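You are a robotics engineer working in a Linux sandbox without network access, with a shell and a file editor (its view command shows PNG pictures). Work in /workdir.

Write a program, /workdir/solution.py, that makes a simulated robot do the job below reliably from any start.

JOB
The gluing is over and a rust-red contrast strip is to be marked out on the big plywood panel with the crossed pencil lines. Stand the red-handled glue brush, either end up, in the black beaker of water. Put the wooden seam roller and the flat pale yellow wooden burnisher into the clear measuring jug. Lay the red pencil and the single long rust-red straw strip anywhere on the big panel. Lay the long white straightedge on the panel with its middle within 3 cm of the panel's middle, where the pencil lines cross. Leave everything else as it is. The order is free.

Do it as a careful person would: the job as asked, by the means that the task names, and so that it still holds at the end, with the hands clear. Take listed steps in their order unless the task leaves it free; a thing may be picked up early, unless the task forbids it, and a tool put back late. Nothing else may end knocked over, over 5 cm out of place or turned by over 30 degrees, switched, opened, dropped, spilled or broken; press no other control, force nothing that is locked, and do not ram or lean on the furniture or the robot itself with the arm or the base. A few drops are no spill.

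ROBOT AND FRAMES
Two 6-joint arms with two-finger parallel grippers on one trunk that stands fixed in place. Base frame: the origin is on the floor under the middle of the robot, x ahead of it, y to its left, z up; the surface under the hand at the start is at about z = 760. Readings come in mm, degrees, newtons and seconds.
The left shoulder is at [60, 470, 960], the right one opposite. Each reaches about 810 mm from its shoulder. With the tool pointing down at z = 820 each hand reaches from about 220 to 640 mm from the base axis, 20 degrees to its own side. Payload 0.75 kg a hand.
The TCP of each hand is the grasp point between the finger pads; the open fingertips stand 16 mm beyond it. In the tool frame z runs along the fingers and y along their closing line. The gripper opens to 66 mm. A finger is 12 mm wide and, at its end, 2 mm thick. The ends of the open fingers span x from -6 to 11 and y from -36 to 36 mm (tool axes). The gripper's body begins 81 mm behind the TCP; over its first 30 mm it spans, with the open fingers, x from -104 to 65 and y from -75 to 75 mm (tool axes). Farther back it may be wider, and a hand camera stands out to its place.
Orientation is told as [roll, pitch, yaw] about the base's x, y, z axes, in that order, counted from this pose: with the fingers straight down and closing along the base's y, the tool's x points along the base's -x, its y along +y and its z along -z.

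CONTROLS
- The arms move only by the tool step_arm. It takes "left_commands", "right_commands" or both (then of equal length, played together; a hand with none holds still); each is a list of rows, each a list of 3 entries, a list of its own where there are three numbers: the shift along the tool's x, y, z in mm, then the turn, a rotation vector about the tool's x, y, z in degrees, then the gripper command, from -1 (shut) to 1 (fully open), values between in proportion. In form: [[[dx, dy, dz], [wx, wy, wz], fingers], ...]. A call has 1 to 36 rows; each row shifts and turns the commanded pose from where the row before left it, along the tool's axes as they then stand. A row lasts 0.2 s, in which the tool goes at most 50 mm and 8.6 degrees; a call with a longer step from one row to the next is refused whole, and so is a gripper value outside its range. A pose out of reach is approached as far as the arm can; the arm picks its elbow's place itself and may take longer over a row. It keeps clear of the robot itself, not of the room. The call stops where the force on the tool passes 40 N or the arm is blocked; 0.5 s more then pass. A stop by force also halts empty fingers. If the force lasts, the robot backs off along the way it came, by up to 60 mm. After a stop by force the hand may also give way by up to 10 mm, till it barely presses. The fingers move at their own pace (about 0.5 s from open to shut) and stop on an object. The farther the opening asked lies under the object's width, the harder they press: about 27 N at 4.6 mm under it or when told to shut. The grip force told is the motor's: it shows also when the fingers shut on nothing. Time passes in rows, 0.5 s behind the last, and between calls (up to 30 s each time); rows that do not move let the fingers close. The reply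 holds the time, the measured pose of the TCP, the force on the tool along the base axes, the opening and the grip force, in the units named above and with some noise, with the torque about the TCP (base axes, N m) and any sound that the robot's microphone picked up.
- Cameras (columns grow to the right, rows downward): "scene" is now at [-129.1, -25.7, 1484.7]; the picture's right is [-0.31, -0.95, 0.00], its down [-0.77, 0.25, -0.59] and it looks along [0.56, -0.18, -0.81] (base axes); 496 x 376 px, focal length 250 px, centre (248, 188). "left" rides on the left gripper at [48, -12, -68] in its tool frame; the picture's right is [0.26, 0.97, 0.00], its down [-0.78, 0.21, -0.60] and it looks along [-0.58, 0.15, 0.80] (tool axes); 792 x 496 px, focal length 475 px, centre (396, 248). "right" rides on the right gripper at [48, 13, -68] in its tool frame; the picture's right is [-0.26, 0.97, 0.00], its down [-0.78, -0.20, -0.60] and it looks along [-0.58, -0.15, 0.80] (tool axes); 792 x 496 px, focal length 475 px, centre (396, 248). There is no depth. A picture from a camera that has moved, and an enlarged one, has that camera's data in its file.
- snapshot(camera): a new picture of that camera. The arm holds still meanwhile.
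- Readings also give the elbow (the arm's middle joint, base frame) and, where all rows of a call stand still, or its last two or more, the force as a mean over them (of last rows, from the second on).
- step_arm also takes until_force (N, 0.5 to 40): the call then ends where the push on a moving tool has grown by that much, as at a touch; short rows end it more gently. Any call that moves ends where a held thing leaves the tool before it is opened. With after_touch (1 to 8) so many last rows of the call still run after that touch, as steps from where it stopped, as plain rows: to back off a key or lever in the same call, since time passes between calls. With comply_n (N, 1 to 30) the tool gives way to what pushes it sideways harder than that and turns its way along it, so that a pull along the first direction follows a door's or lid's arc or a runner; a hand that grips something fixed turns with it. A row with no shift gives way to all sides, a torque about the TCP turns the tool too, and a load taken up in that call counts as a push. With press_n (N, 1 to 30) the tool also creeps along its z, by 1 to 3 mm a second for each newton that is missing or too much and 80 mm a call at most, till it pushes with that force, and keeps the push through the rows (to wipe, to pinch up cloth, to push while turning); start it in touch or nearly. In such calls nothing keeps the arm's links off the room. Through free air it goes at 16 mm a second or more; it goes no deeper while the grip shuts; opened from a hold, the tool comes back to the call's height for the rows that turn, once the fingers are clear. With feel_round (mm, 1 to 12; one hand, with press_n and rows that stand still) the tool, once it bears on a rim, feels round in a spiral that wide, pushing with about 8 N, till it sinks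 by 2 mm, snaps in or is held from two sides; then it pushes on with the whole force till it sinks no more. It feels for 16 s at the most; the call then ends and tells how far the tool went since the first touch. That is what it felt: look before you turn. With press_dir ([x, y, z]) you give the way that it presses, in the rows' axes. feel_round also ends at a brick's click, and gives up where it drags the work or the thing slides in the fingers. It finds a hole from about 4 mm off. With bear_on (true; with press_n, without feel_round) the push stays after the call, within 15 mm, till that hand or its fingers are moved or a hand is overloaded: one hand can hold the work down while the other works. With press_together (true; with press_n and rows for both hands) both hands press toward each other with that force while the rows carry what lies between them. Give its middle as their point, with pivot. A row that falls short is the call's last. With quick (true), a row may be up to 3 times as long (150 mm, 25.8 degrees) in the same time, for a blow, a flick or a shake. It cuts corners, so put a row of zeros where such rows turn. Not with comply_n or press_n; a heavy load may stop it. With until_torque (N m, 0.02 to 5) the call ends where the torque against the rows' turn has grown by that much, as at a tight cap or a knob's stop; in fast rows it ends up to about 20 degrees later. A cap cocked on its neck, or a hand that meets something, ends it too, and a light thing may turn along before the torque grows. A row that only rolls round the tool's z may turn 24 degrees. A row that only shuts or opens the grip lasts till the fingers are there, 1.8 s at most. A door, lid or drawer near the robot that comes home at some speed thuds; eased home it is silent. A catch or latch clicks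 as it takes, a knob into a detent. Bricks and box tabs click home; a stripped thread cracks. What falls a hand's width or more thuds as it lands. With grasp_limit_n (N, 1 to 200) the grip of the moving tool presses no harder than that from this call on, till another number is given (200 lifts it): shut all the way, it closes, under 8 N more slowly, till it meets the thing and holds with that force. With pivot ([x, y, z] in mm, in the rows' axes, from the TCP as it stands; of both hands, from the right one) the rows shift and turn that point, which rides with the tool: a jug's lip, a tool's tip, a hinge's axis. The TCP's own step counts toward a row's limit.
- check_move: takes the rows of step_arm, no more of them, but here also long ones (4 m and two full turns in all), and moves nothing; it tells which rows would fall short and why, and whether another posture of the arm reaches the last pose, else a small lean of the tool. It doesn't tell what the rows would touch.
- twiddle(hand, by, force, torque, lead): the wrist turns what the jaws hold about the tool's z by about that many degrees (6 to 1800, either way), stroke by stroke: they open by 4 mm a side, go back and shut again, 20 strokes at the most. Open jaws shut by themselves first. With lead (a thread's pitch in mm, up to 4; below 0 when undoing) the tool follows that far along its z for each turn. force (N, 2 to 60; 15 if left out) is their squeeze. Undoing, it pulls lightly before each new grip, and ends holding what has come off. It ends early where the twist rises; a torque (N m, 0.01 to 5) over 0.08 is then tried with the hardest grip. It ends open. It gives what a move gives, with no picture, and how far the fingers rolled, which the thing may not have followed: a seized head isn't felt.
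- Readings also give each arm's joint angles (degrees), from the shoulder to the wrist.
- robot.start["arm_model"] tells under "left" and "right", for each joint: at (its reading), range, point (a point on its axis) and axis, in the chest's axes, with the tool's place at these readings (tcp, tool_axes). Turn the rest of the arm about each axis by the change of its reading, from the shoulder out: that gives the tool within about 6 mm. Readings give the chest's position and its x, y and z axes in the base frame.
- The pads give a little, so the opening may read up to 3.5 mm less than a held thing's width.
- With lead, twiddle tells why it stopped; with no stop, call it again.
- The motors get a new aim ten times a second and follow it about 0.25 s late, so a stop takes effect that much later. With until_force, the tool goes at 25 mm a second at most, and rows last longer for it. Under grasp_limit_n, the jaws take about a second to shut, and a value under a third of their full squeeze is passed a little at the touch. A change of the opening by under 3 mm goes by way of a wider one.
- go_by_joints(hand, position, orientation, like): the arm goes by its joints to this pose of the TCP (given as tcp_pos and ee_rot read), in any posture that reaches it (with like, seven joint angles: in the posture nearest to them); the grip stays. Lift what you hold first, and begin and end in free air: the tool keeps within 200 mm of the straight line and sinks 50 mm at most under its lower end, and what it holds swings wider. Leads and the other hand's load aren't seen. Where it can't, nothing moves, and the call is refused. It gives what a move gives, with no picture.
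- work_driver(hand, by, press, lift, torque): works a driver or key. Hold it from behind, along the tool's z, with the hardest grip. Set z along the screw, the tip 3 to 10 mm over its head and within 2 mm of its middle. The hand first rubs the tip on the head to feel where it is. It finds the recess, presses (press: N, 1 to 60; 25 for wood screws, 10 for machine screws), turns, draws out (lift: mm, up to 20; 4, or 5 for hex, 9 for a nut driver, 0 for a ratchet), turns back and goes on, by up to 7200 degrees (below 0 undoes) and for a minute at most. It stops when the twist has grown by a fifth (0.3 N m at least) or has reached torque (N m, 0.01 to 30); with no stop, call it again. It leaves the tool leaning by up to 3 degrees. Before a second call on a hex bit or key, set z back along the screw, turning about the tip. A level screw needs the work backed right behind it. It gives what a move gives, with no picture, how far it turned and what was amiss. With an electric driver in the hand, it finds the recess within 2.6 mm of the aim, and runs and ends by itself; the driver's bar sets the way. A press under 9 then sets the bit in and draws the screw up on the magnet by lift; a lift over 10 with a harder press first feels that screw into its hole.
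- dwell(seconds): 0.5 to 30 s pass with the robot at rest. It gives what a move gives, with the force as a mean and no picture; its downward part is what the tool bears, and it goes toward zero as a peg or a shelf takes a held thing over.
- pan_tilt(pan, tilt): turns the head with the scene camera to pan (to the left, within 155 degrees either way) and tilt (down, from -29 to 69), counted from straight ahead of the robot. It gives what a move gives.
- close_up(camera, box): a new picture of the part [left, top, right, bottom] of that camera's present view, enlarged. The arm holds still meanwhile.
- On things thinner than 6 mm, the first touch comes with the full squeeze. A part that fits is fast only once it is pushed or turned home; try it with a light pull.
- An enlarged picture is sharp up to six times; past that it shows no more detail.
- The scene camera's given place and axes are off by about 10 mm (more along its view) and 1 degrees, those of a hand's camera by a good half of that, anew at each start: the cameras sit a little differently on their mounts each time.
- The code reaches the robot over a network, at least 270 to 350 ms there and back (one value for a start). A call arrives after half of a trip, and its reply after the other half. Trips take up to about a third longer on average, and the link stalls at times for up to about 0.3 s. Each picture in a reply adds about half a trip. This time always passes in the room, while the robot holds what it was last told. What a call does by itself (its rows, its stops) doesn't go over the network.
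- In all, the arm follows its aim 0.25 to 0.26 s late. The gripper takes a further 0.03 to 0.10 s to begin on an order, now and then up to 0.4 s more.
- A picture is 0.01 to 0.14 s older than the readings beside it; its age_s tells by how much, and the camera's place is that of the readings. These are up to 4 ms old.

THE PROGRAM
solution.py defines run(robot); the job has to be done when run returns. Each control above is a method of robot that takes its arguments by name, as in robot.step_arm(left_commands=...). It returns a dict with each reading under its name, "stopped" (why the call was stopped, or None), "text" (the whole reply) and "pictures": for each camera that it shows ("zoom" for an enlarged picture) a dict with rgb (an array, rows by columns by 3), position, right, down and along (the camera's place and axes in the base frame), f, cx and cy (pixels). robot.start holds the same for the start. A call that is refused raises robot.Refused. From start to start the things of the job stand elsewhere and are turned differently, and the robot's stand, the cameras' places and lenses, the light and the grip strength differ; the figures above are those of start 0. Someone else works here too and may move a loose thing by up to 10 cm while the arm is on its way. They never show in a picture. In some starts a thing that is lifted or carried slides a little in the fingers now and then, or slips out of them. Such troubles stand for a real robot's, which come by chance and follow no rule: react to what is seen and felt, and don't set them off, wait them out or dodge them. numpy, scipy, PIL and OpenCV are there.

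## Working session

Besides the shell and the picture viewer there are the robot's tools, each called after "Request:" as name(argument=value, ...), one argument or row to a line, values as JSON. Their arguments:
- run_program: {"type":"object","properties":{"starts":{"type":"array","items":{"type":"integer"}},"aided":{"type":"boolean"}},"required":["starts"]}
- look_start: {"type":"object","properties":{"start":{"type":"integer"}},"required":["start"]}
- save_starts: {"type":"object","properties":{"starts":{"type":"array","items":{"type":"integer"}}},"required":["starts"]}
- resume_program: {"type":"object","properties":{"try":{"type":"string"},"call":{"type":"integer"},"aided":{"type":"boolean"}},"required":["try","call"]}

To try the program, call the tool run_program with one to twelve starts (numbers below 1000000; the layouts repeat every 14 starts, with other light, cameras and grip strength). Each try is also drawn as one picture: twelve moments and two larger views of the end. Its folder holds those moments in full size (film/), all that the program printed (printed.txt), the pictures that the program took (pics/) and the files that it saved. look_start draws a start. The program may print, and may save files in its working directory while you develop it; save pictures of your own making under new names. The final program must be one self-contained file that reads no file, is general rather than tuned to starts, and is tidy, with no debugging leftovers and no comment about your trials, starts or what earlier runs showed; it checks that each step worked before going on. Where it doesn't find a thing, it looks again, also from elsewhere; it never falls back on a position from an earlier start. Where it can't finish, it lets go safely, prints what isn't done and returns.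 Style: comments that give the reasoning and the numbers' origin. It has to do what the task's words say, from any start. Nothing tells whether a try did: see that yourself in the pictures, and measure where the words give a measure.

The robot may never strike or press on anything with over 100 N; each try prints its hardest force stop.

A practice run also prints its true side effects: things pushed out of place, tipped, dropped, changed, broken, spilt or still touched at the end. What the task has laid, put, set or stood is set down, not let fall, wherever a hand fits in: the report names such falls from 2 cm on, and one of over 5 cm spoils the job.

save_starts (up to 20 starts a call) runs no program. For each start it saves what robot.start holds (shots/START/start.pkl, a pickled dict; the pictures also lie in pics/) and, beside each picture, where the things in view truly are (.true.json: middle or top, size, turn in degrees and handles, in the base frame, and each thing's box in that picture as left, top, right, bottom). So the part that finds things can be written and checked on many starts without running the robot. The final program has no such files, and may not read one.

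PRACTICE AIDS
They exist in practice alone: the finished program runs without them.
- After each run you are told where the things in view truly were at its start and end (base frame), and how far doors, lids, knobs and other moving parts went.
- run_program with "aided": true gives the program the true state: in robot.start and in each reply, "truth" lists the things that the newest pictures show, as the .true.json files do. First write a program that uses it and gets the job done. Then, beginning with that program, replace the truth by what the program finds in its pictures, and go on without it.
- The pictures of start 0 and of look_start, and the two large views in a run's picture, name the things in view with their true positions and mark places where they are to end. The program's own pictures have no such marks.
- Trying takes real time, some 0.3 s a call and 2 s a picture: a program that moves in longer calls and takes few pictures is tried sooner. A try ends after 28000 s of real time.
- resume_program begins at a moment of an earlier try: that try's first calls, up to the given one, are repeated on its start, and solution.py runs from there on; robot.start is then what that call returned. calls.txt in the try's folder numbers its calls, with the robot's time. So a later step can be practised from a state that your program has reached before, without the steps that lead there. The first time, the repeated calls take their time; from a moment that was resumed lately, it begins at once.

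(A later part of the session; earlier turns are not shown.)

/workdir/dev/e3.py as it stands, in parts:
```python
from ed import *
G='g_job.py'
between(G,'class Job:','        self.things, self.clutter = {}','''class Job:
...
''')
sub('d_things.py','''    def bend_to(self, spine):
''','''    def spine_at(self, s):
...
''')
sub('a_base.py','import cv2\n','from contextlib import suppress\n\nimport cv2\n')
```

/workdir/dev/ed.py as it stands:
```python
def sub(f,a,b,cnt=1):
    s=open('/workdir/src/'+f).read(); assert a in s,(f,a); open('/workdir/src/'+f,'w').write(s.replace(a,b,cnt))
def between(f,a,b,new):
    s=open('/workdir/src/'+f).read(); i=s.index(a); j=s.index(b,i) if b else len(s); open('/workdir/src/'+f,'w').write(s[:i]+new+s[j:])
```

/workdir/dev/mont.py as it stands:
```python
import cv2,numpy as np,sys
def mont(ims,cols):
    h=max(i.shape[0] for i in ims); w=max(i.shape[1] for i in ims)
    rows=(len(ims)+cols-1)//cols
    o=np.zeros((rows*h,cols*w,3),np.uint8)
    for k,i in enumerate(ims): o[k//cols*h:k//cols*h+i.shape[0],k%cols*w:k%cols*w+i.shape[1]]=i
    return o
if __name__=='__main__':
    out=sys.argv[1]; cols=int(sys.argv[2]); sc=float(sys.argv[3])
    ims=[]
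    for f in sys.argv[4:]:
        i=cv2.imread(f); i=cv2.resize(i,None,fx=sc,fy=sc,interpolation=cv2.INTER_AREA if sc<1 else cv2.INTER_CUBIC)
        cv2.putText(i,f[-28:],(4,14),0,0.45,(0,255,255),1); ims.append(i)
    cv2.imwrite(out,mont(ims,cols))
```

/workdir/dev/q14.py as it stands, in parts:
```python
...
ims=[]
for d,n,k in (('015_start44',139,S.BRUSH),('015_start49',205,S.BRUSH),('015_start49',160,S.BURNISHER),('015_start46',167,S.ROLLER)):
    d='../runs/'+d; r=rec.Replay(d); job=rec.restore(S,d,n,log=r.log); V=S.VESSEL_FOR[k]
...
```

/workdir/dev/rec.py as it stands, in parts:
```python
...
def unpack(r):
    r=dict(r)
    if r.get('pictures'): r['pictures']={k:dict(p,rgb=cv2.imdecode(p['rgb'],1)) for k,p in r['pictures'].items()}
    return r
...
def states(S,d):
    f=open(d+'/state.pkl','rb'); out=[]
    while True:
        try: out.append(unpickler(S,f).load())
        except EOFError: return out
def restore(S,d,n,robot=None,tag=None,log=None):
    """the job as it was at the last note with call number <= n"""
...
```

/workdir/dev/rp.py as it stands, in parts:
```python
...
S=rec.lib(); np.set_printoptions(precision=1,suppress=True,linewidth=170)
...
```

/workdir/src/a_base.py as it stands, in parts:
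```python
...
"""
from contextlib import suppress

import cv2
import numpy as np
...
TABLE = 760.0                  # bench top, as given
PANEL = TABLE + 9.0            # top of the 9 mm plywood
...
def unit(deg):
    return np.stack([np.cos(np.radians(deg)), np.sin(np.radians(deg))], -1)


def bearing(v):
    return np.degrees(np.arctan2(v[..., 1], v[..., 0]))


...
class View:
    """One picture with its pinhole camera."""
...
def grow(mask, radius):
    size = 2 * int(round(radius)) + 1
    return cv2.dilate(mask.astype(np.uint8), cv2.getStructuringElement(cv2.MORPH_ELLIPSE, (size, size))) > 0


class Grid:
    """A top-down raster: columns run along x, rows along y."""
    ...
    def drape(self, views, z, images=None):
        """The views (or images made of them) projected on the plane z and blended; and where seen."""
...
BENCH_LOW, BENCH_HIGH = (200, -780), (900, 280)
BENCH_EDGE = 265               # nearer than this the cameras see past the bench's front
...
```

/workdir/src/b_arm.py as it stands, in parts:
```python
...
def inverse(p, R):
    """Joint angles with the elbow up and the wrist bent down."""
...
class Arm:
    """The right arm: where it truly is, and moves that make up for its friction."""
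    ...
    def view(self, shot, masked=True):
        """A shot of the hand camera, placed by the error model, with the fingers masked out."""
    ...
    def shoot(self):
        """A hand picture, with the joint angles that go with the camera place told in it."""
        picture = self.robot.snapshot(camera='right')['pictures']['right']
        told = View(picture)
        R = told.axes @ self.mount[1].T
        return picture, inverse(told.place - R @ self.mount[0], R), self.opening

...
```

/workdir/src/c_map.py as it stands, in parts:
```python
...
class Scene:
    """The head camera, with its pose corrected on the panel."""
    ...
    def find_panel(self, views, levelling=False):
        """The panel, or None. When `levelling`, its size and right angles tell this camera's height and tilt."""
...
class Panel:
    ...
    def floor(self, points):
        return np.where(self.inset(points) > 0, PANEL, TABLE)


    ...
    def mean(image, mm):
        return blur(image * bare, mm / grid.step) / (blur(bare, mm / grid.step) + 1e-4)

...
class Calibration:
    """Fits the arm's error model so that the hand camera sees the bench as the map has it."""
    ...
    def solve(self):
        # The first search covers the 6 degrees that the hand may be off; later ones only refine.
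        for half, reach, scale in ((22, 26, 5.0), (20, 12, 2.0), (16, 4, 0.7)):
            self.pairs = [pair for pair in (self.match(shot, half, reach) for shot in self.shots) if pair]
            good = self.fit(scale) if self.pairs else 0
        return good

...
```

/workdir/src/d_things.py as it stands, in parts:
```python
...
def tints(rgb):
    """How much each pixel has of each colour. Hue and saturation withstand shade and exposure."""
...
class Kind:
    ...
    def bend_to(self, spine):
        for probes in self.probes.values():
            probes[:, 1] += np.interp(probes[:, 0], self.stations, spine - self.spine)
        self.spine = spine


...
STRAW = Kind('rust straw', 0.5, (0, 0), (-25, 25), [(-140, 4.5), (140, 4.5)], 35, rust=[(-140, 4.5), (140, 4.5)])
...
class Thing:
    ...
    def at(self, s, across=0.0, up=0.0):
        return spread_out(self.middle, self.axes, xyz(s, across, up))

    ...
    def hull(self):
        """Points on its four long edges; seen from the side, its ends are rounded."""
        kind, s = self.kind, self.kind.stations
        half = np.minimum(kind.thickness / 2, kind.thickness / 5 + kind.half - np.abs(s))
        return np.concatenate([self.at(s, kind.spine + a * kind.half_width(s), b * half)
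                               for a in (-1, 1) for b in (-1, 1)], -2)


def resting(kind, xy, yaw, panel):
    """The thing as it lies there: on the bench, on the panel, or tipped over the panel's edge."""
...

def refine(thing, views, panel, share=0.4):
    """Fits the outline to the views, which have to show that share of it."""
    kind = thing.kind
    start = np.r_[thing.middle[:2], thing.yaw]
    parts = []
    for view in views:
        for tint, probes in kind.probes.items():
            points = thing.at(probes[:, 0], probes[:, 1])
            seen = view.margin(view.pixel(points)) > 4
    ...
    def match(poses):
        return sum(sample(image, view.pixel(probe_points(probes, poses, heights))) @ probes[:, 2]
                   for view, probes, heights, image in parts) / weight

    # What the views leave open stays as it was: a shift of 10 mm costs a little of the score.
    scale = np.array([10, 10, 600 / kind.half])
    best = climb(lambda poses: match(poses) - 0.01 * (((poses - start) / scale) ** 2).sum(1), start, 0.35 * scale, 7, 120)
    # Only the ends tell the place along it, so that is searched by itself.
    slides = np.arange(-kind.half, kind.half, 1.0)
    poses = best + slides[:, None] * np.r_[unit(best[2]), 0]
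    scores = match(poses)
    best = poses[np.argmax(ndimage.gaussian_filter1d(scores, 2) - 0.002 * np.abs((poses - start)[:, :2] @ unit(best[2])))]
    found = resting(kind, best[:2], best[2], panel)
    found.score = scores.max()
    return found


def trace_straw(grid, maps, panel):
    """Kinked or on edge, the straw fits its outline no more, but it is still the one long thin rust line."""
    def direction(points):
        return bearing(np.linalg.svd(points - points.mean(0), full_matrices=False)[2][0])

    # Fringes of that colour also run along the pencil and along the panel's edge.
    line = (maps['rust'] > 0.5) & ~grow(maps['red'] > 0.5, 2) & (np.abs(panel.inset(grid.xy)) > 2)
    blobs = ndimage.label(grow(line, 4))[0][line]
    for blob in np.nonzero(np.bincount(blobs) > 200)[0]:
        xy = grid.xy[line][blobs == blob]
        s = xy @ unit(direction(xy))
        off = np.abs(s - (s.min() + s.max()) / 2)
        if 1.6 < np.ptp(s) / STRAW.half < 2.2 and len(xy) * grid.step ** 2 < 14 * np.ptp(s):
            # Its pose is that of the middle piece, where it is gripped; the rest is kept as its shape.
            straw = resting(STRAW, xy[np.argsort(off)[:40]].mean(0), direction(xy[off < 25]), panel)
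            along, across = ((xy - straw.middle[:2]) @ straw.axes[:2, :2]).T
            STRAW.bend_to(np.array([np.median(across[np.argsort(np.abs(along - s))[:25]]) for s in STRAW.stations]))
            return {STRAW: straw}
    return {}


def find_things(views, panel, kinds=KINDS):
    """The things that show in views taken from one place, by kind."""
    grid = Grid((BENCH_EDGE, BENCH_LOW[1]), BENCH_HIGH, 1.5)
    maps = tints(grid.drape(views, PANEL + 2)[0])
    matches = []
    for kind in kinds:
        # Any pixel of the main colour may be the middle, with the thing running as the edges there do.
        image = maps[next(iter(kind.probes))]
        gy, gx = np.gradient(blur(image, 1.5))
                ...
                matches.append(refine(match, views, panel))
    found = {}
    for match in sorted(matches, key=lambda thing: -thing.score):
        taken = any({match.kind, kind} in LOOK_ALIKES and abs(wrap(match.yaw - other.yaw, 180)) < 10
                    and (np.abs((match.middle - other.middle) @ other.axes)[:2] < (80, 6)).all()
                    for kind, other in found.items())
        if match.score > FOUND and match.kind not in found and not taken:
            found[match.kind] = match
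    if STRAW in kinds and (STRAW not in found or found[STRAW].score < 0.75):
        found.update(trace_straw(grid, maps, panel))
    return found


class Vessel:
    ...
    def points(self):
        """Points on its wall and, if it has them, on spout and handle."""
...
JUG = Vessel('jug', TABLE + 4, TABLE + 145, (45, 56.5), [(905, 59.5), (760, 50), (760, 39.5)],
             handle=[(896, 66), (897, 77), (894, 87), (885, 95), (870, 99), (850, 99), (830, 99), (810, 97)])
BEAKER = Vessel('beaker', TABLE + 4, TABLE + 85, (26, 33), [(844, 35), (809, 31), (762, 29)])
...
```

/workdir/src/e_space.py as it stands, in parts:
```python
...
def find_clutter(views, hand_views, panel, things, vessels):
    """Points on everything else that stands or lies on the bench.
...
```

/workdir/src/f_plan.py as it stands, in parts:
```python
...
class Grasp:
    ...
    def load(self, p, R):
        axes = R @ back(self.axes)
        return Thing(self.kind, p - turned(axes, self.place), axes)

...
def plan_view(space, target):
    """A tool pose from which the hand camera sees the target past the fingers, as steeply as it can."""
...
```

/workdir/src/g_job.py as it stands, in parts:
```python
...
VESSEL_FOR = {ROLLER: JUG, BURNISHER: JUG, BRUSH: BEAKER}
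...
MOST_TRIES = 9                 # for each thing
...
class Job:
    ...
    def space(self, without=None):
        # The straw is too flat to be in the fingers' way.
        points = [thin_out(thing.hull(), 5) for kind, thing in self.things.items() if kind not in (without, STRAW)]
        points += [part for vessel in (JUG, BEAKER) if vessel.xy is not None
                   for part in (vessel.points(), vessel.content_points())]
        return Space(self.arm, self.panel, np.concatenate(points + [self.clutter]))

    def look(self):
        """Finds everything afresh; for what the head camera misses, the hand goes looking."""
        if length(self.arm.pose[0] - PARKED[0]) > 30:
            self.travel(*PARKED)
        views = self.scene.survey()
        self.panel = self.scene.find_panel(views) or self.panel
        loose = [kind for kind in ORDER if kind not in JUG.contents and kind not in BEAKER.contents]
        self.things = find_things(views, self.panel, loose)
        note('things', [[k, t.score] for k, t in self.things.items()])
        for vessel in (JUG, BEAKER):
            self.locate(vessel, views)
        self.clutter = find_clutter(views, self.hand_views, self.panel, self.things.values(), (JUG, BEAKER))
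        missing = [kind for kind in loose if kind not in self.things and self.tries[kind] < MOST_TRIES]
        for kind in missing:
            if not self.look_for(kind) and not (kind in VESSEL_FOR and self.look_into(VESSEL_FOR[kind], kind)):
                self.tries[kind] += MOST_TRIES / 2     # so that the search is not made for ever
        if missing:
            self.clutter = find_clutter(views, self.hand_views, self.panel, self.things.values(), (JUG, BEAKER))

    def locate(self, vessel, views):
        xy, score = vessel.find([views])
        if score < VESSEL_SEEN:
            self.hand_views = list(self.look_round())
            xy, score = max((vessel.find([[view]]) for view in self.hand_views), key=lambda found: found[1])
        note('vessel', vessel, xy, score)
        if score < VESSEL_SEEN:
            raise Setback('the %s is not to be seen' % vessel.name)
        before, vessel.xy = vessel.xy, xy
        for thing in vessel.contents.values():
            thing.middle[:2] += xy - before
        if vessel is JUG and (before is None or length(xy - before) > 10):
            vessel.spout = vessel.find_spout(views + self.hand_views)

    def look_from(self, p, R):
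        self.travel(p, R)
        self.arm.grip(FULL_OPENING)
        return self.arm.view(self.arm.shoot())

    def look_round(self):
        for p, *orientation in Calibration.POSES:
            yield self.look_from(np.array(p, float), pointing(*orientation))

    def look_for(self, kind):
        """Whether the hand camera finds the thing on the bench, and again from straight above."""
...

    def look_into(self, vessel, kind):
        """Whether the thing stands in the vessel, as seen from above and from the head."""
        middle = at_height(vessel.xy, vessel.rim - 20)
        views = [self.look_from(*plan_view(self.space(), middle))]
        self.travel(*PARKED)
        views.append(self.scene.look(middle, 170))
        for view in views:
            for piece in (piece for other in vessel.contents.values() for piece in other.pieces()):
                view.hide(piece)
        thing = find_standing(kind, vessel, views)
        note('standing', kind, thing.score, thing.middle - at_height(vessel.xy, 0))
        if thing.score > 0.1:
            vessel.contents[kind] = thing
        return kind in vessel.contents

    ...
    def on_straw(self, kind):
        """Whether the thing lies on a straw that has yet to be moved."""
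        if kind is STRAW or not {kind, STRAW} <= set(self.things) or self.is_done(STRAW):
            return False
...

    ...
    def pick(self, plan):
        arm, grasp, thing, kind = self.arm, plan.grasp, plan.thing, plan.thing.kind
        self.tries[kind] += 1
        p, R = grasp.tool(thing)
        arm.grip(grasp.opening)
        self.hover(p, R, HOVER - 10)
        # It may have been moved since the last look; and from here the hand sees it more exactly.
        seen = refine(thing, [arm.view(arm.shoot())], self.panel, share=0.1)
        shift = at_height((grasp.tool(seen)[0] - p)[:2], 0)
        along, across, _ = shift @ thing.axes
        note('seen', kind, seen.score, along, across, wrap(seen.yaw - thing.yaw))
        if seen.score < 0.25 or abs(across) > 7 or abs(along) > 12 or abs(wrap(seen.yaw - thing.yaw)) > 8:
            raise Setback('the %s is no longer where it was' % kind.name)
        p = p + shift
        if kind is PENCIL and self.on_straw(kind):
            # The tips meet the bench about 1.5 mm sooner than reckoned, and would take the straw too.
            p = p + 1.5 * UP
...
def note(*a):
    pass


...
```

View /workdir/runs/017_start63/film.png

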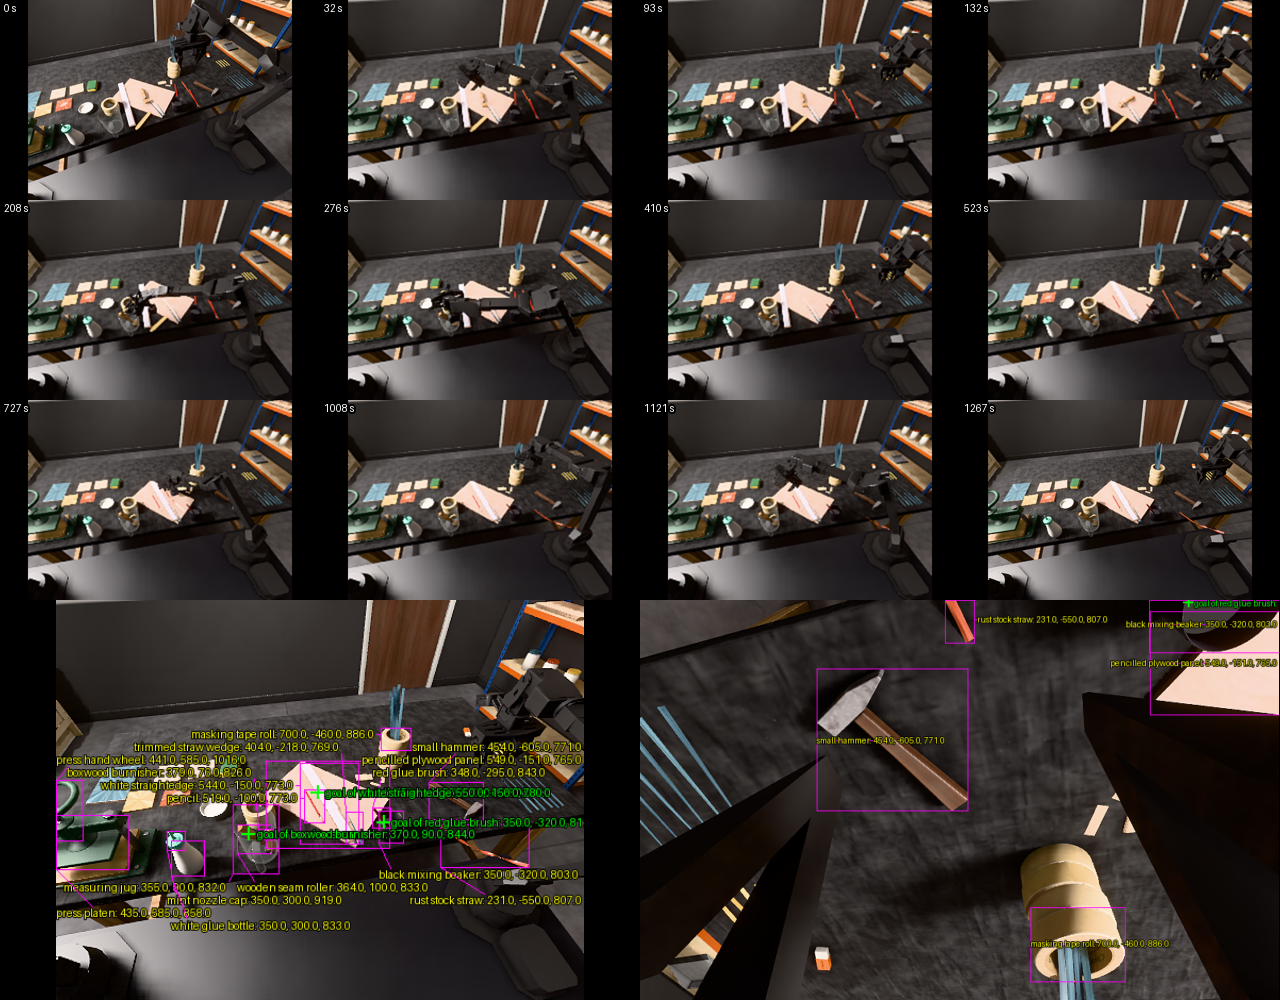

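```bash
cd /workdir; ls runs/017_start63/pics | wc -l; ls runs/017_start63/pics | grep png | tr '\n' ' ' | cut -c1-3000; echo; sed -n 215,330p runs/017_start63/calls.txt | cut -c1-90 | grep -v close_up | head -70
```

```text
420
000_left.png 000_right.png 000_scene.png 005_scene.png 006_zoom.png 007_zoom.png 008_zoom.png 009_zoom.png 010_zoom.png 011_zoom.png 014_right.png 016_right.png 019_right.png 021_right.png 024_right.png 026_right.png 029_right.png 032_right.png 034_right.png 037_right.png 039_right.png 042_zoom.png 043_zoom.png 044_zoom.png 045_zoom.png 046_zoom.png 047_zoom.png 053_right.png 060_right.png 062_zoom.png 066_right.png 067_zoom.png 076_zoom.png 077_zoom.png 078_zoom.png 079_zoom.png 080_zoom.png 081_zoom.png 086_right.png 093_right.png 094_zoom.png 099_zoom.png 100_right.png 101_zoom.png 103_right.png 104_zoom.png 109_zoom.png 110_right.png 111_zoom.png 123_right.png 126_zoom.png 127_zoom.png 128_zoom.png 129_zoom.png 130_zoom.png 131_zoom.png 132_zoom.png 137_right.png 144_right.png 145_zoom.png 148_zoom.png 149_right.png 150_zoom.png 163_right.png 165_zoom.png 167_zoom.png 168_zoom.png 169_zoom.png 170_zoom.png 171_zoom.png 172_zoom.png 177_right.png 183_right.png 184_zoom.png 189_zoom.png 190_right.png 191_zoom.png 202_right.png 204_zoom.png 205_zoom.png 206_zoom.png 207_zoom.png 208_zoom.png 209_zoom.png 210_zoom.png 215_right.png 230_zoom.png 231_zoom.png 232_zoom.png 233_zoom.png 234_zoom.png 235_zoom.png 240_right.png 255_zoom.png 256_zoom.png 257_zoom.png 258_zoom.png 259_zoom.png 260_zoom.png 265_right.png 286_zoom.png 287_zoom.png 288_zoom.png 289_zoom.png 290_zoom.png 291_zoom.png 295_right.png 298_right.png 301_right.png 304_right.png 307_right.png 310_right.png 314_right.png 317_right.png 321_right.png 326_right.png 329_zoom.png 330_zoom.png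 331_zoom.png 332_zoom.png 333_zoom.png 334_zoom.png 337_right.png 340_right.png 344_right.png 347_right.png 352_right.png 372_zoom.png 373_zoom.png 374_zoom.png 375_zoom.png 376_zoom.png 378_zoom.png 381_right.png 384_right.png 387_right.png 391_right.png 395_zoom.png 396_zoom.png 397_zoom.png 398_zoom.png 399_zoom.png 400_zoom.png 403_right.png 406_right.png 409_right.png 414_right.png 417_zoom.png 418_zoom.png 419_zoom.png 420_zoom.png 421_zoom.png 422_zoom.png 425_right.png 428_right.png 431_right.png 436_right.png 456_zoom.png 457_zoom.png 458_zoom.png 459_zoom.png 460_zoom.png 461_zoom.png 464_right.png 467_right.png 470_right.png 473_right.png 476_right.png 479_right.png 482_right.png 486_right.png 489_right.png 492_right.png 495_right.png 498_right.png 502_right.png 518_zoom.png 519_zoom.png 520_zoom.png 521_zoom.png 522_zoom.png 523_zoom.png 526_right.png 529_right.png 532_right.png 535_right.png 538_right.png 542_right.png 545_right.png 548_right.png 551_right.png 554_right.png 558_right.png 575_zoom.png 576_zoom.png 577_zoom.png 578_zoom.png 579_zoom.png 580_zoom.png 583_right.png 586_right.png 589_right.png 592_right.png 595_right.png 598_right.png 601_right.png 605_right.png 608_right.png 611_right.png 614_right.png 

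215 490.0 s step_arm
216 491.5 s step_arm
217 492.9 s step_arm
218 495.2 s step_arm
219 497.3 s step_arm
220 502.0 s step_arm
227 522.8 s step_arm
228 526.1 s step_arm
229 527.8 s step_arm
230 528.2 s snapshot
231 530.0 s step_arm
232 531.5 s step_arm
233 533.0 s step_arm
234 534.5 s step_arm
235 536.0 s step_arm
236 537.5 s step_arm
237 538.9 s step_arm
238 545.0 s step_arm
239 546.2 s step_arm
240 547.5 s step_arm
241 550.1 s step_arm
242 556.0 s step_arm
243 557.5 s step_arm
244 559.7 s step_arm
245 561.2 s step_arm
246 562.7 s step_arm
247 564.5 s step_arm
248 567.2 s step_arm
249 571.3 s step_arm
256 585.2 s step_arm
257 586.8 s step_arm
258 587.2 s snapshot
259 591.7 s step_arm
260 593.0 s step_arm
261 593.3 s snapshot
262 597.0 s step_arm
263 598.3 s step_arm
264 598.7 s snapshot
265 602.2 s step_arm
266 603.4 s step_arm
267 603.7 s snapshot
268 606.4 s step_arm
269 607.6 s step_arm
270 608.0 s snapshot
271 612.6 s step_arm
272 613.9 s step_arm
273 614.3 s snapshot
274 617.5 s step_arm
275 618.8 s step_arm
276 619.1 s snapshot
277 623.9 s step_arm
278 625.1 s step_arm
279 625.4 s snapshot
280 635.2 s step_arm
281 638.7 s step_arm
282 640.0 s step_arm
283 640.3 s snapshot
284 651.4 s step_arm
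285 657.1 s step_arm
286 658.6 s step_arm
287 658.9 s snapshot
288 660.6 s step_arm
289 665.3 s step_arm
296 677.0 s step_arm
297 678.9 s step_arm
298 679.2 s snapshot
299 683.8 s step_arm
300 685.0 s step_arm
301 685.3 s snapshot
302 689.1 s step_arm
```

```bash
cd /workdir/runs/017_start63/pics && python /workdir/dev/mont.py /workdir/view/a.png 4 0.6 265_right.png 287_zoom.png 290_zoom.png 326_right.png 352_right.png 373_zoom.png 376_zoom.png 391_right.png 436_right.png 456_zoom.png 457_zoom.png 502_right.png; sed -n 228,252p ../calls.txt | tr '\n' ';'
```

```text
228 526.1 s step_arm;229 527.8 s step_arm;230 528.2 s snapshot;231 530.0 s step_arm;232 531.5 s step_arm;233 533.0 s step_arm;234 534.5 s step_arm;235 536.0 s step_arm;236 537.5 s step_arm;237 538.9 s step_arm;238 545.0 s step_arm;239 546.2 s step_arm;240 547.5 s step_arm;241 550.1 s step_arm;242 556.0 s step_arm;243 557.5 s step_arm;244 559.7 s step_arm;245 561.2 s step_arm;246 562.7 s step_arm;247 564.5 s step_arm;248 567.2 s step_arm;249 571.3 s step_arm;250 571.7 s close_up;251 572.2 s close_up;252 572.8 s close_up;
```

View /workdir/view/a.png

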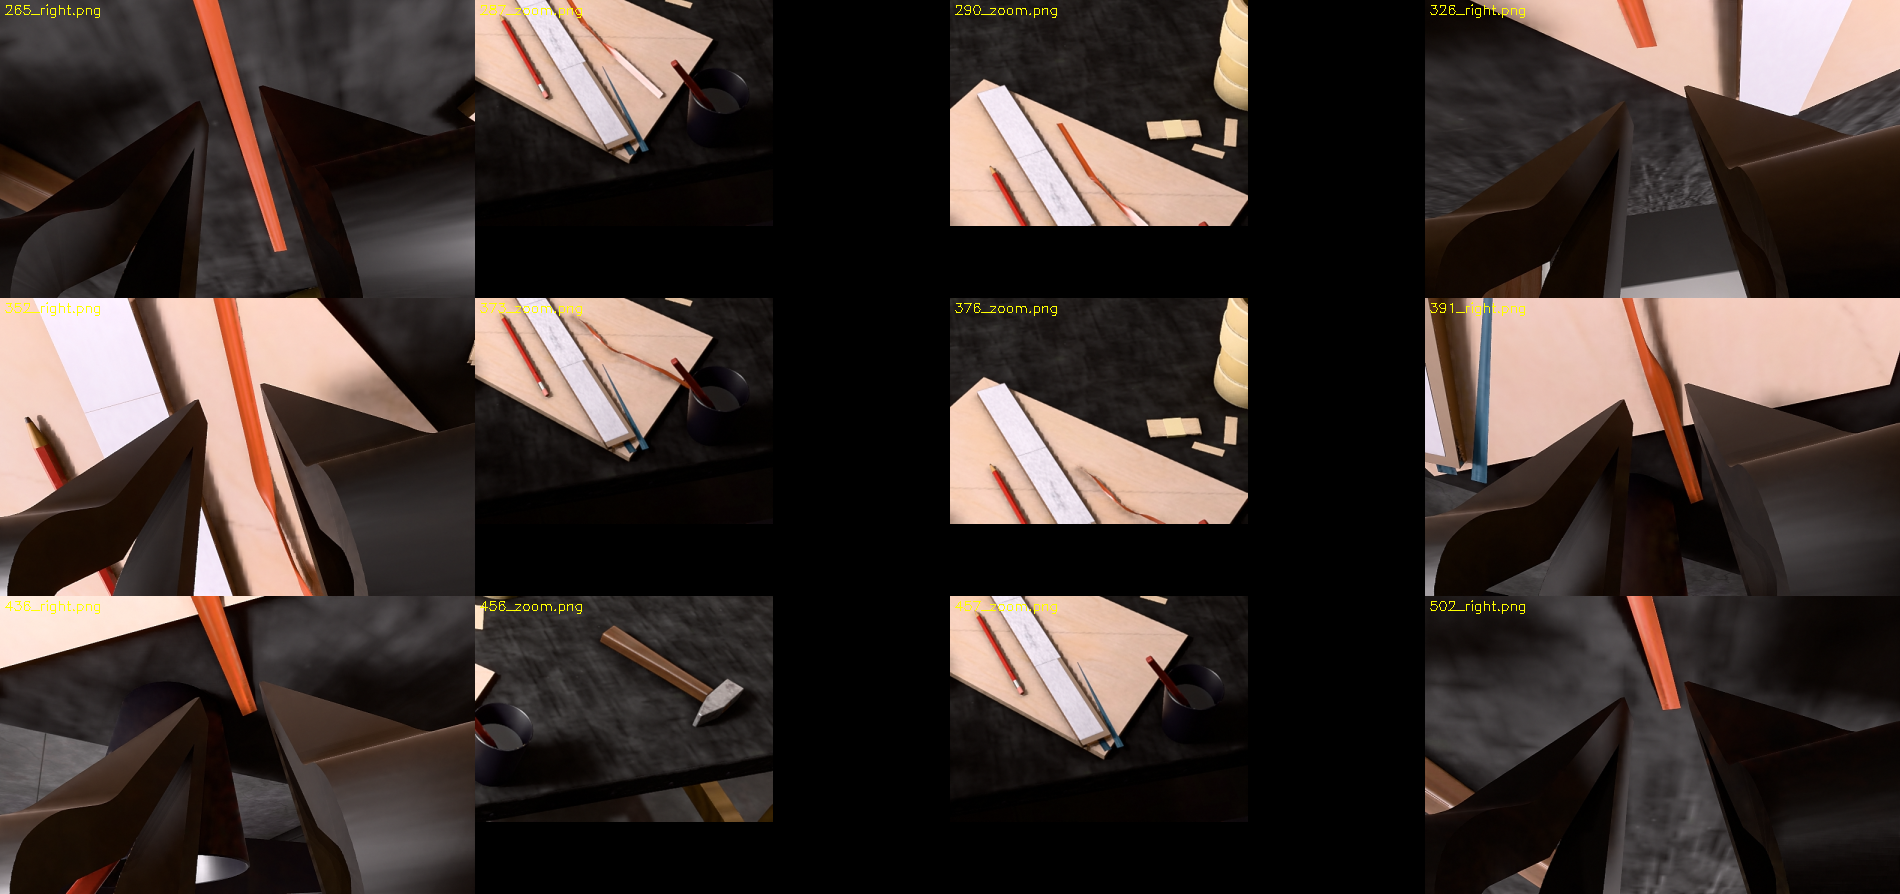

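Request:
save_starts(
  starts=[63],
)

```text
shots/63: start.pkl, pics/000_scene.true.json, pics/000_right.true.json, pics/000_left.true.json
```

```bash
cd /workdir && cat runs/017_start63/pics/326_right.json; echo; cat runs/017_start63/pics/287_zoom.json; ls shots/63
```

```text
{"position": [576.2, -192.0, 852.7], "right": [0.019, 0.9883, 0.1509], "down": [0.3968, -0.1459, 0.9063], "along": [0.9177, 0.0427, -0.3949], "f": 474.9, "cx": 396.0, "cy": 248.0, "age_s": 0.016}
{"position": [-120.0, -18.5, 1493.7], "right": [-0.2087, -0.978, 0.0], "down": [-0.726, 0.1549, -0.67], "along": [0.6553, -0.1398, -0.7423], "f": 1143.4, "cx": 107.2, "cy": 69.6, "age_s": 0.036}pics
start.pkl
```

```bash
cd /workdir/dev && cat > frompics.py <<'E'
"""calibration and views of a run that kept no record"""
from rp import *
import json,glob
class C: pass
def pic(f):
    p=json.load(open(f[:-4]+'.json')); p['rgb']=cv2.imread(f)[...,::-1].copy(); return p
def get(d):
    n=int(d.split('start')[-1]); c=C(); r=C(); r.start=pickle.load(open(f'/workdir/shots/{n}/start.pkl','rb')); c.arm=arm=S.Arm(r)
    F=sorted(glob.glob(d+'/pics/*.png')); F=[f for f in F if not os.path.basename(f).startswith('000')]
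    c.F={int(os.path.basename(f)[:3]):f for f in F}
    c.scene=sc=S.Scene.__new__(S.Scene); sc.rise,sc.tilt=0.,np.eye(3); sc.whole=pic(F[0])
    def shot(f,op=66.):
        p=pic(f); told=S.View(p); R=told.axes@arm.mount[1].T; return p,S.inverse(told.place-R@arm.mount[0],R),op
    views=[sc.view(pic(f)) for f in F[1:7]]; c.panel=sc.find_panel(views,True); f=d+'/err.npy'
    if os.path.exists(f): arm.errors=np.load(f)
    else:
        cal=S.Calibration(arm,[sc.view(v.picture) for v in views]); cal.shots=[shot(f) for f in F[7:18]]; print(cal.solve()); np.save(f,arm.errors)
    c.view=lambda i,op=66.: sc.view(pic(c.F[i])) if 'zoom' in c.F[i] else arm.view(shot(c.F[i],op))
    return c
E
cat > t1.py <<'E'
from frompics import *
c=get('/workdir/runs/017_start63'); ims=[]
g=S.Grid((265,-560),(760,0),1.5)
for idx in (range(286,292),[301],[304],[307],[310],[314],[317],[321],range(372,377),[387],range(456,462),[476]):
    V=[c.view(i) for i in idx]; rgb,seen=g.drape(V,c.panel.floor(g.xy)+2); m=S.tints(rgb)
    im=rgb.astype(np.uint8)[...,::-1].copy(); k=(np.dstack([m['red'],m['rust'],m['rust']])*255).astype(np.uint8)
    im=np.vstack([im[::-1],k[::-1]]); cv2.putText(im,str(idx[0]),(4,16),0,.5,(0,255,255),1); ims.append(im)
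cv2.imwrite('/workdir/view/a.png',mont(ims,6))
E
python t1.py
```

```text
10
```

View /workdir/view/a.png

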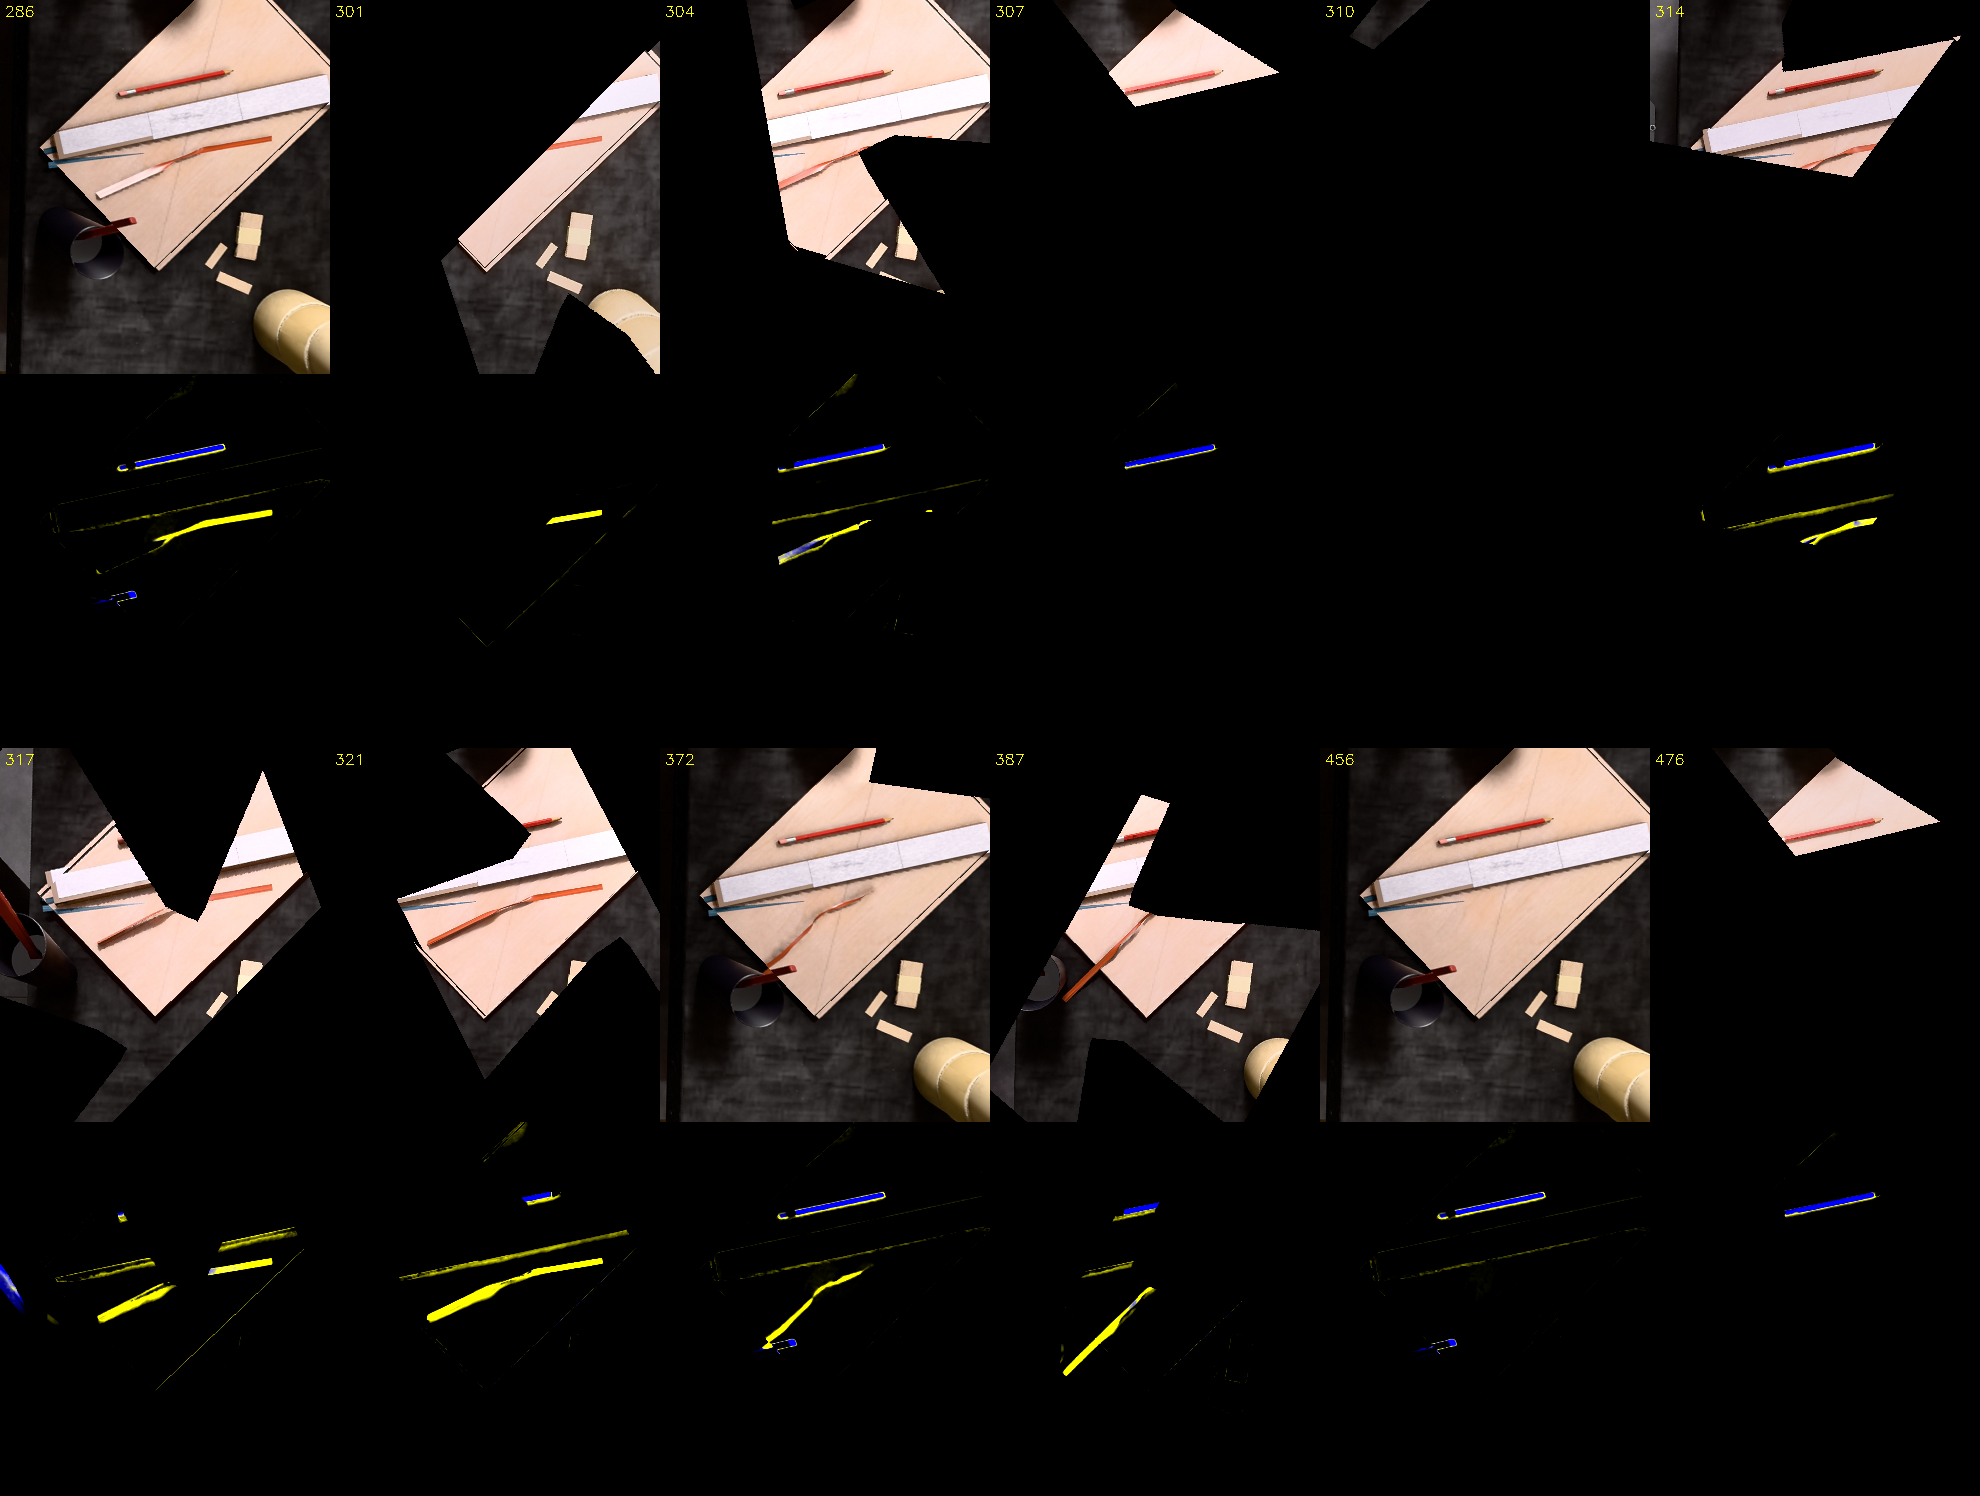

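```bash
cd /workdir/dev && cat > e4.py <<'E'
from ed import *
between('d_things.py','def trace_straw','def find_things','''def trace_straw(viewpoints, panel):
    """The straw, if its whole length shows; `viewpoints` holds a list of views for each.

    Once pinched it is kinked and twisted and fits no outline, but it is still the one long thin
    rust line. It is glossy: the part that glares from one viewpoint has to come from another.
    """
    def direction(points):
        return bearing(np.linalg.svd(points - points.mean(0), full_matrices=False)[2][0])

    grid = Grid((BENCH_EDGE, BENCH_LOW[1]), BENCH_HIGH, 1.5)
    for floor in (TABLE, PANEL):
        maps = [tints(grid.drape(views, floor + 1.5)[0]) for views in viewpoints]
        # Fringes of that colour also run along the pencil, and fainter ones along shadows.
        line = np.any([(m['rust'] > 0.8) & ~grow(m['red'] > 0.5, 2) for m in maps], 0)
        line = ndimage.binary_opening(line, np.ones((2, 2)))
        blobs = ndimage.label(grow(line | np.any([m['red'] > 0.5 for m in maps], 0), 5))[0][line]
        for blob in np.nonzero(np.bincount(blobs) > 200)[0]:
            xy = grid.xy[line][blobs == blob]
            s = xy @ unit(direction(xy))
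            off = np.abs(s - (s.min() + s.max()) / 2)
            middle = np.argsort(off)[:40]
            inset = panel.inset(xy[middle].mean(0))
            whole = 1.8 < np.ptp(s) / STRAW.half < 2.2 and off[middle].max() < 15
            if whole and len(xy) * grid.step ** 2 < 20 * np.ptp(s) and (inset < 0 if floor == TABLE else inset > -15):
                # Its pose is that of the middle piece, where it is gripped; the rest is kept as its shape.
                straw = resting(STRAW, xy[middle].mean(0), direction(xy[off < 30]), panel)
                along, across = ((xy - straw.middle[:2]) @ straw.axes[:2, :2]).T
                STRAW.bend_to(np.array([np.median(across[np.argsort(np.abs(along - s))[:25]]) for s in STRAW.stations]))
                return straw
    return None


''')
sub('d_things.py',"""    if STRAW in kinds and (STRAW not in found or found[STRAW].score < 0.75):
        found.update(trace_straw(grid, maps, panel))
""","")
sub('d_things.py','def refine(thing, views, panel, share=0.4):','def refine(thing, views, panel, share=0.4, slide=True):')
sub('d_things.py','slides = np.arange(-kind.half, kind.half, 1.0)','slides = np.arange(-kind.half, kind.half, 1.0) if slide else np.zeros(1)')
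G='g_job.py'
sub(G,"""        seen = refine(thing, [arm.view(arm.shoot())], self.panel, share=0.1)
""","""        # Only the straw's place along its length is better known already: a twist looks like an end.
        seen = refine(thing, [arm.view(arm.shoot())], self.panel, share=0.1, slide=kind is not STRAW)
""")
between(G,'        self.things = find_things(views, self.panel, loose)','    def locate(self','''        last, self.things = self.things, find_things(views, self.panel, loose)
        note('things', [[k, t.score] for k, t in self.things.items()])
        for vessel in (JUG, BEAKER):
            self.locate(vessel, views)
        self.clutter = find_clutter(views, self.hand_views, self.panel, self.things.values(), (JUG, BEAKER))
        for kind in loose:
            if self.tries[kind] >= MOST_TRIES:
                continue
            if kind is STRAW:
                found = self.look_for_straw(views, last.get(STRAW))
            else:
                found = (kind in self.things or self.look_for(kind)
                         or kind in VESSEL_FOR and self.look_into(VESSEL_FOR[kind], kind))
            if not found:
                self.tries[kind] += MOST_TRIES / 2     # so that the search is not made for ever
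        self.clutter = find_clutter(views, self.hand_views, self.panel, self.things.values(), (JUG, BEAKER))

''')
sub(G,'''    def look_into(self''','''    def look_for_straw(self, views, last):
        """Whether it is found from end to end, if need be with the hand camera's help."""
        straw = trace_straw([views], self.panel)
        if straw is None and any(self.on_straw(kind) for kind in self.things):
            return True            # its outline will do till it is uncovered
        guess = self.things.pop(STRAW, last)
        halves = guess.at(np.array([-70, 70])) if guess else []
        more = chain((self.look_from(*plan_view(self.space(), half)) for half in halves), self.look_round())
        viewpoints = [views]
        while straw is None and (view := next(more, None)):
            viewpoints.append([view])
            straw = trace_straw(viewpoints, self.panel)
        note('straw', len(viewpoints), straw and [straw.middle, straw.yaw, self.panel.inset(straw.hull()).min()])
        if straw:
            self.things[STRAW] = straw
        return straw is not None

    def look_into(self''')
sub('a_base.py','from contextlib import suppress\n','from contextlib import suppress\nfrom itertools import chain\n')
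E
python e4.py && cat > t1.py <<'E'
from frompics import *
import cache,time
S=cache.S
def rep(tag,vp,panel):
    t0=time.time(); t=S.trace_straw(vp,panel); print(tag,t and (t.middle,round(t.yaw,1),'inset %.0f'%panel.inset(t.hull()).min(),'bend %.0f'%np.abs(S.STRAW.spine).max()),'%.1fs'%(time.time()-t0)); S.STRAW.bend_to(0*S.STRAW.spine)
c=get('/workdir/runs/017_start63')
for head,hands in ((range(255,261),[]),(range(286,292),[]),(range(286,292),[304]),(range(286,292),[317]),(range(286,292),[301,304,307,314,317,321]),([372,373,374,375,376,378],[]),([372,373,374,375,376,378],[387]),([372,373,374,375,376,378],[381,384,387]),(range(456,462),[464,467,470,473,476,479,482,486,489,492,495])):
    rep((head[0],hands),[[c.view(i) for i in head]]+[[c.view(i)] for i in hands],c.panel)
for d in ('016_start54','015_start49','016_start51','016_start53','016_start52','015_start46'):
  d='/workdir/runs/'+d; L=rec.load(d)
  for n in [s[0] for s in rec.states(S,d) if s[1]=='things'][-3:]:
    job=rec.restore(S,d,n,tag='things',log=L)
    rep((d[-2:],n),[[job.scene.view(rec.unpack(L[i][2])['pictures']['zoom']) for i in range(n-5,n+1)]],job.panel)
for n in (14,29,16,17,18,33,20,35,22,23,38,25,40,27):
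    k=cache.get(n); rep(n%14,[k.views],k.panel)
E
python t1.py
```

```text
(255, []) (array([ 446.6, -501.1,  760.2]), np.float64(177.8), 'inset -205', 'bend 2') 0.2s
(286, []) None 0.5s
(286, [304]) None 0.5s
(286, [317]) (array([ 538. , -237.1,  769.2]), np.float64(21.5), 'inset 10', 'bend 22') 0.6s
(286, [301, 304, 307, 314, 317, 321]) (array([ 537. , -237.3,  769.2]), np.float64(21.3), 'inset 9', 'bend 21') 1.1s
(372, []) None 0.5s
(372, [387]) None 0.5s
(372, [381, 384, 387]) None 0.8s
(456, [464, 467, 470, 473, 476, 479, 482, 486, 489, 492, 495]) None 1.7s
('54', 296) None 0.6s
('54', 308) None 0.5s
('54', 334) (array([ 449. , -230.9,  769.2]), np.float64(177.9), 'inset -17', 'bend 37') 0.4s
('49', 454) None 0.4s
('49', 476) None 0.4s
('49', 504) None 0.4s
('51', 166) None 0.4s
('51', 201) None 0.3s
('51', 224) (array([ 507.8, -259.7,  769.2]), np.float64(1.6), 'inset -29', 'bend 10') 0.5s
('53', 250) (array([ 491.4, -543. ,  760.2]), np.float64(176.4), 'inset -204', 'bend 5') 0.3s
('53', 278) None 0.4s
('53', 301) (array([ 543.3, -270.3,  769.2]), np.float64(-1.2), 'inset 21', 'bend 4') 0.4s
('52', 231) None 0.6s
('52', 254) (array([ 505.4, -530.1,  760.2]), np.float64(-0.5), 'inset -204', 'bend 3') 0.2s
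('52', 279) None 0.3s
('46', 210) (array([ 459.2, -486.8,  760.2]), np.float64(-1.4), 'inset -204', 'bend 4') 0.2s
('46', 233) (array([ 459.2, -486.8,  760.2]), np.float64(-1.2), 'inset -204', 'bend 4') 0.2s
('46', 259) (array([ 537. , -226.3,  769.2]), np.float64(11.5), 'inset 15', 'bend 4') 0.4s
0 None 0.4s
1 (array([ 506. , -534.7,  760.2]), np.float64(-7.1), 'inset -203', 'bend 13') 0.2s
2 (array([ 500.8, -526.8,  760.2]), np.float64(0.9), 'inset -204', 'bend 6') 0.2s
3 (array([ 496.2, -581.5,  760.2]), np.float64(-0.2), 'inset -203', 'bend 5') 0.2s
4 (array([ 464.4, -472.8,  760.2]), np.float64(178.1), 'inset -202', 'bend 5') 0.2s
5 None 0.4s
6 (array([ 458.9, -593.4,  760.2]), np.float64(178.5), 'inset -204', 'bend 4') 0.2s
7 (array([ 453. , -473.5,  760.2]), np.float64(178.0), 'inset -205', 'bend 6') 0.2s
8 (array([ 453.1, -479.2,  760.2]), np.float64(-1.6), 'inset -203', 'bend 2') 0.2s
9 None 0.4s
10 (array([ 503.5, -521.2,  760.2]), np.float64(-0.1), 'inset -204', 'bend 4') 0.2s
11 (array([ 494.5, -545.2,  760.2]), np.float64(177.5), 'inset -203', 'bend 2') 0.2s
12 None 0.3s
13 (array([ 438.2, -492.4,  760.2]), np.float64(176.4), 'inset -203', 'bend 4') 0.2s
```

```bash
cd /workdir/dev && cat > cases.py <<'E'
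from frompics import *
import cache,time
S=cache.S
def cases():
    c=get('/workdir/runs/017_start63')
    for head,hands in ((range(286,292),[]),(range(286,292),[304]),(range(286,292),[301,304,307,314,317,321]),([372,373,374,375,376,378],[]),([372,373,374,375,376,378],[387])):
        yield (head[0],len(hands)),[[c.view(i) for i in head]]+[[c.view(i)] for i in hands],c.panel
    for d,ns in (('016_start54',(296,334)),('015_start49',(454,504)),('016_start51',(224,)),('016_start53',(278,301)),('016_start52',(231,279)),('015_start46',(259,))):
      d='/workdir/runs/'+d; L=rec.load(d)
      for n in ns:
        job=rec.restore(S,d,n,tag='things',log=L)
        yield (d[-2:],n),[[job.scene.view(rec.unpack(L[i][2])['pictures']['zoom']) for i in range(n-5,n+1)]],job.panel
E
cat > t1.py <<'E'
from cases import *
g=S.Grid((290,-380),(740,-110),1.2); ims=[]
for tag,vp,panel in cases():
    maps=[S.tints(g.drape(v,S.PANEL+1.5)[0]) for v in vp]; rgb=g.drape(vp[0],S.PANEL+1.5)[0]
    r,gg,b=rgb.transpose(2,0,1)
    m=np.max([k['rust'] for k in maps],0); red=np.max([k['red'] for k in maps],0)
    k=(np.dstack([red,m>.8,m>.5])*255).astype(np.uint8)
    im=np.vstack([rgb.astype(np.uint8)[::-1,:,::-1],k[::-1]]).copy(); cv2.putText(im,str(tag),(4,16),0,.5,(0,255,255),1); ims.append(im)
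cv2.imwrite('/workdir/view/a.png',mont(ims,5))
E
python t1.py
```

```text
(no output)
```

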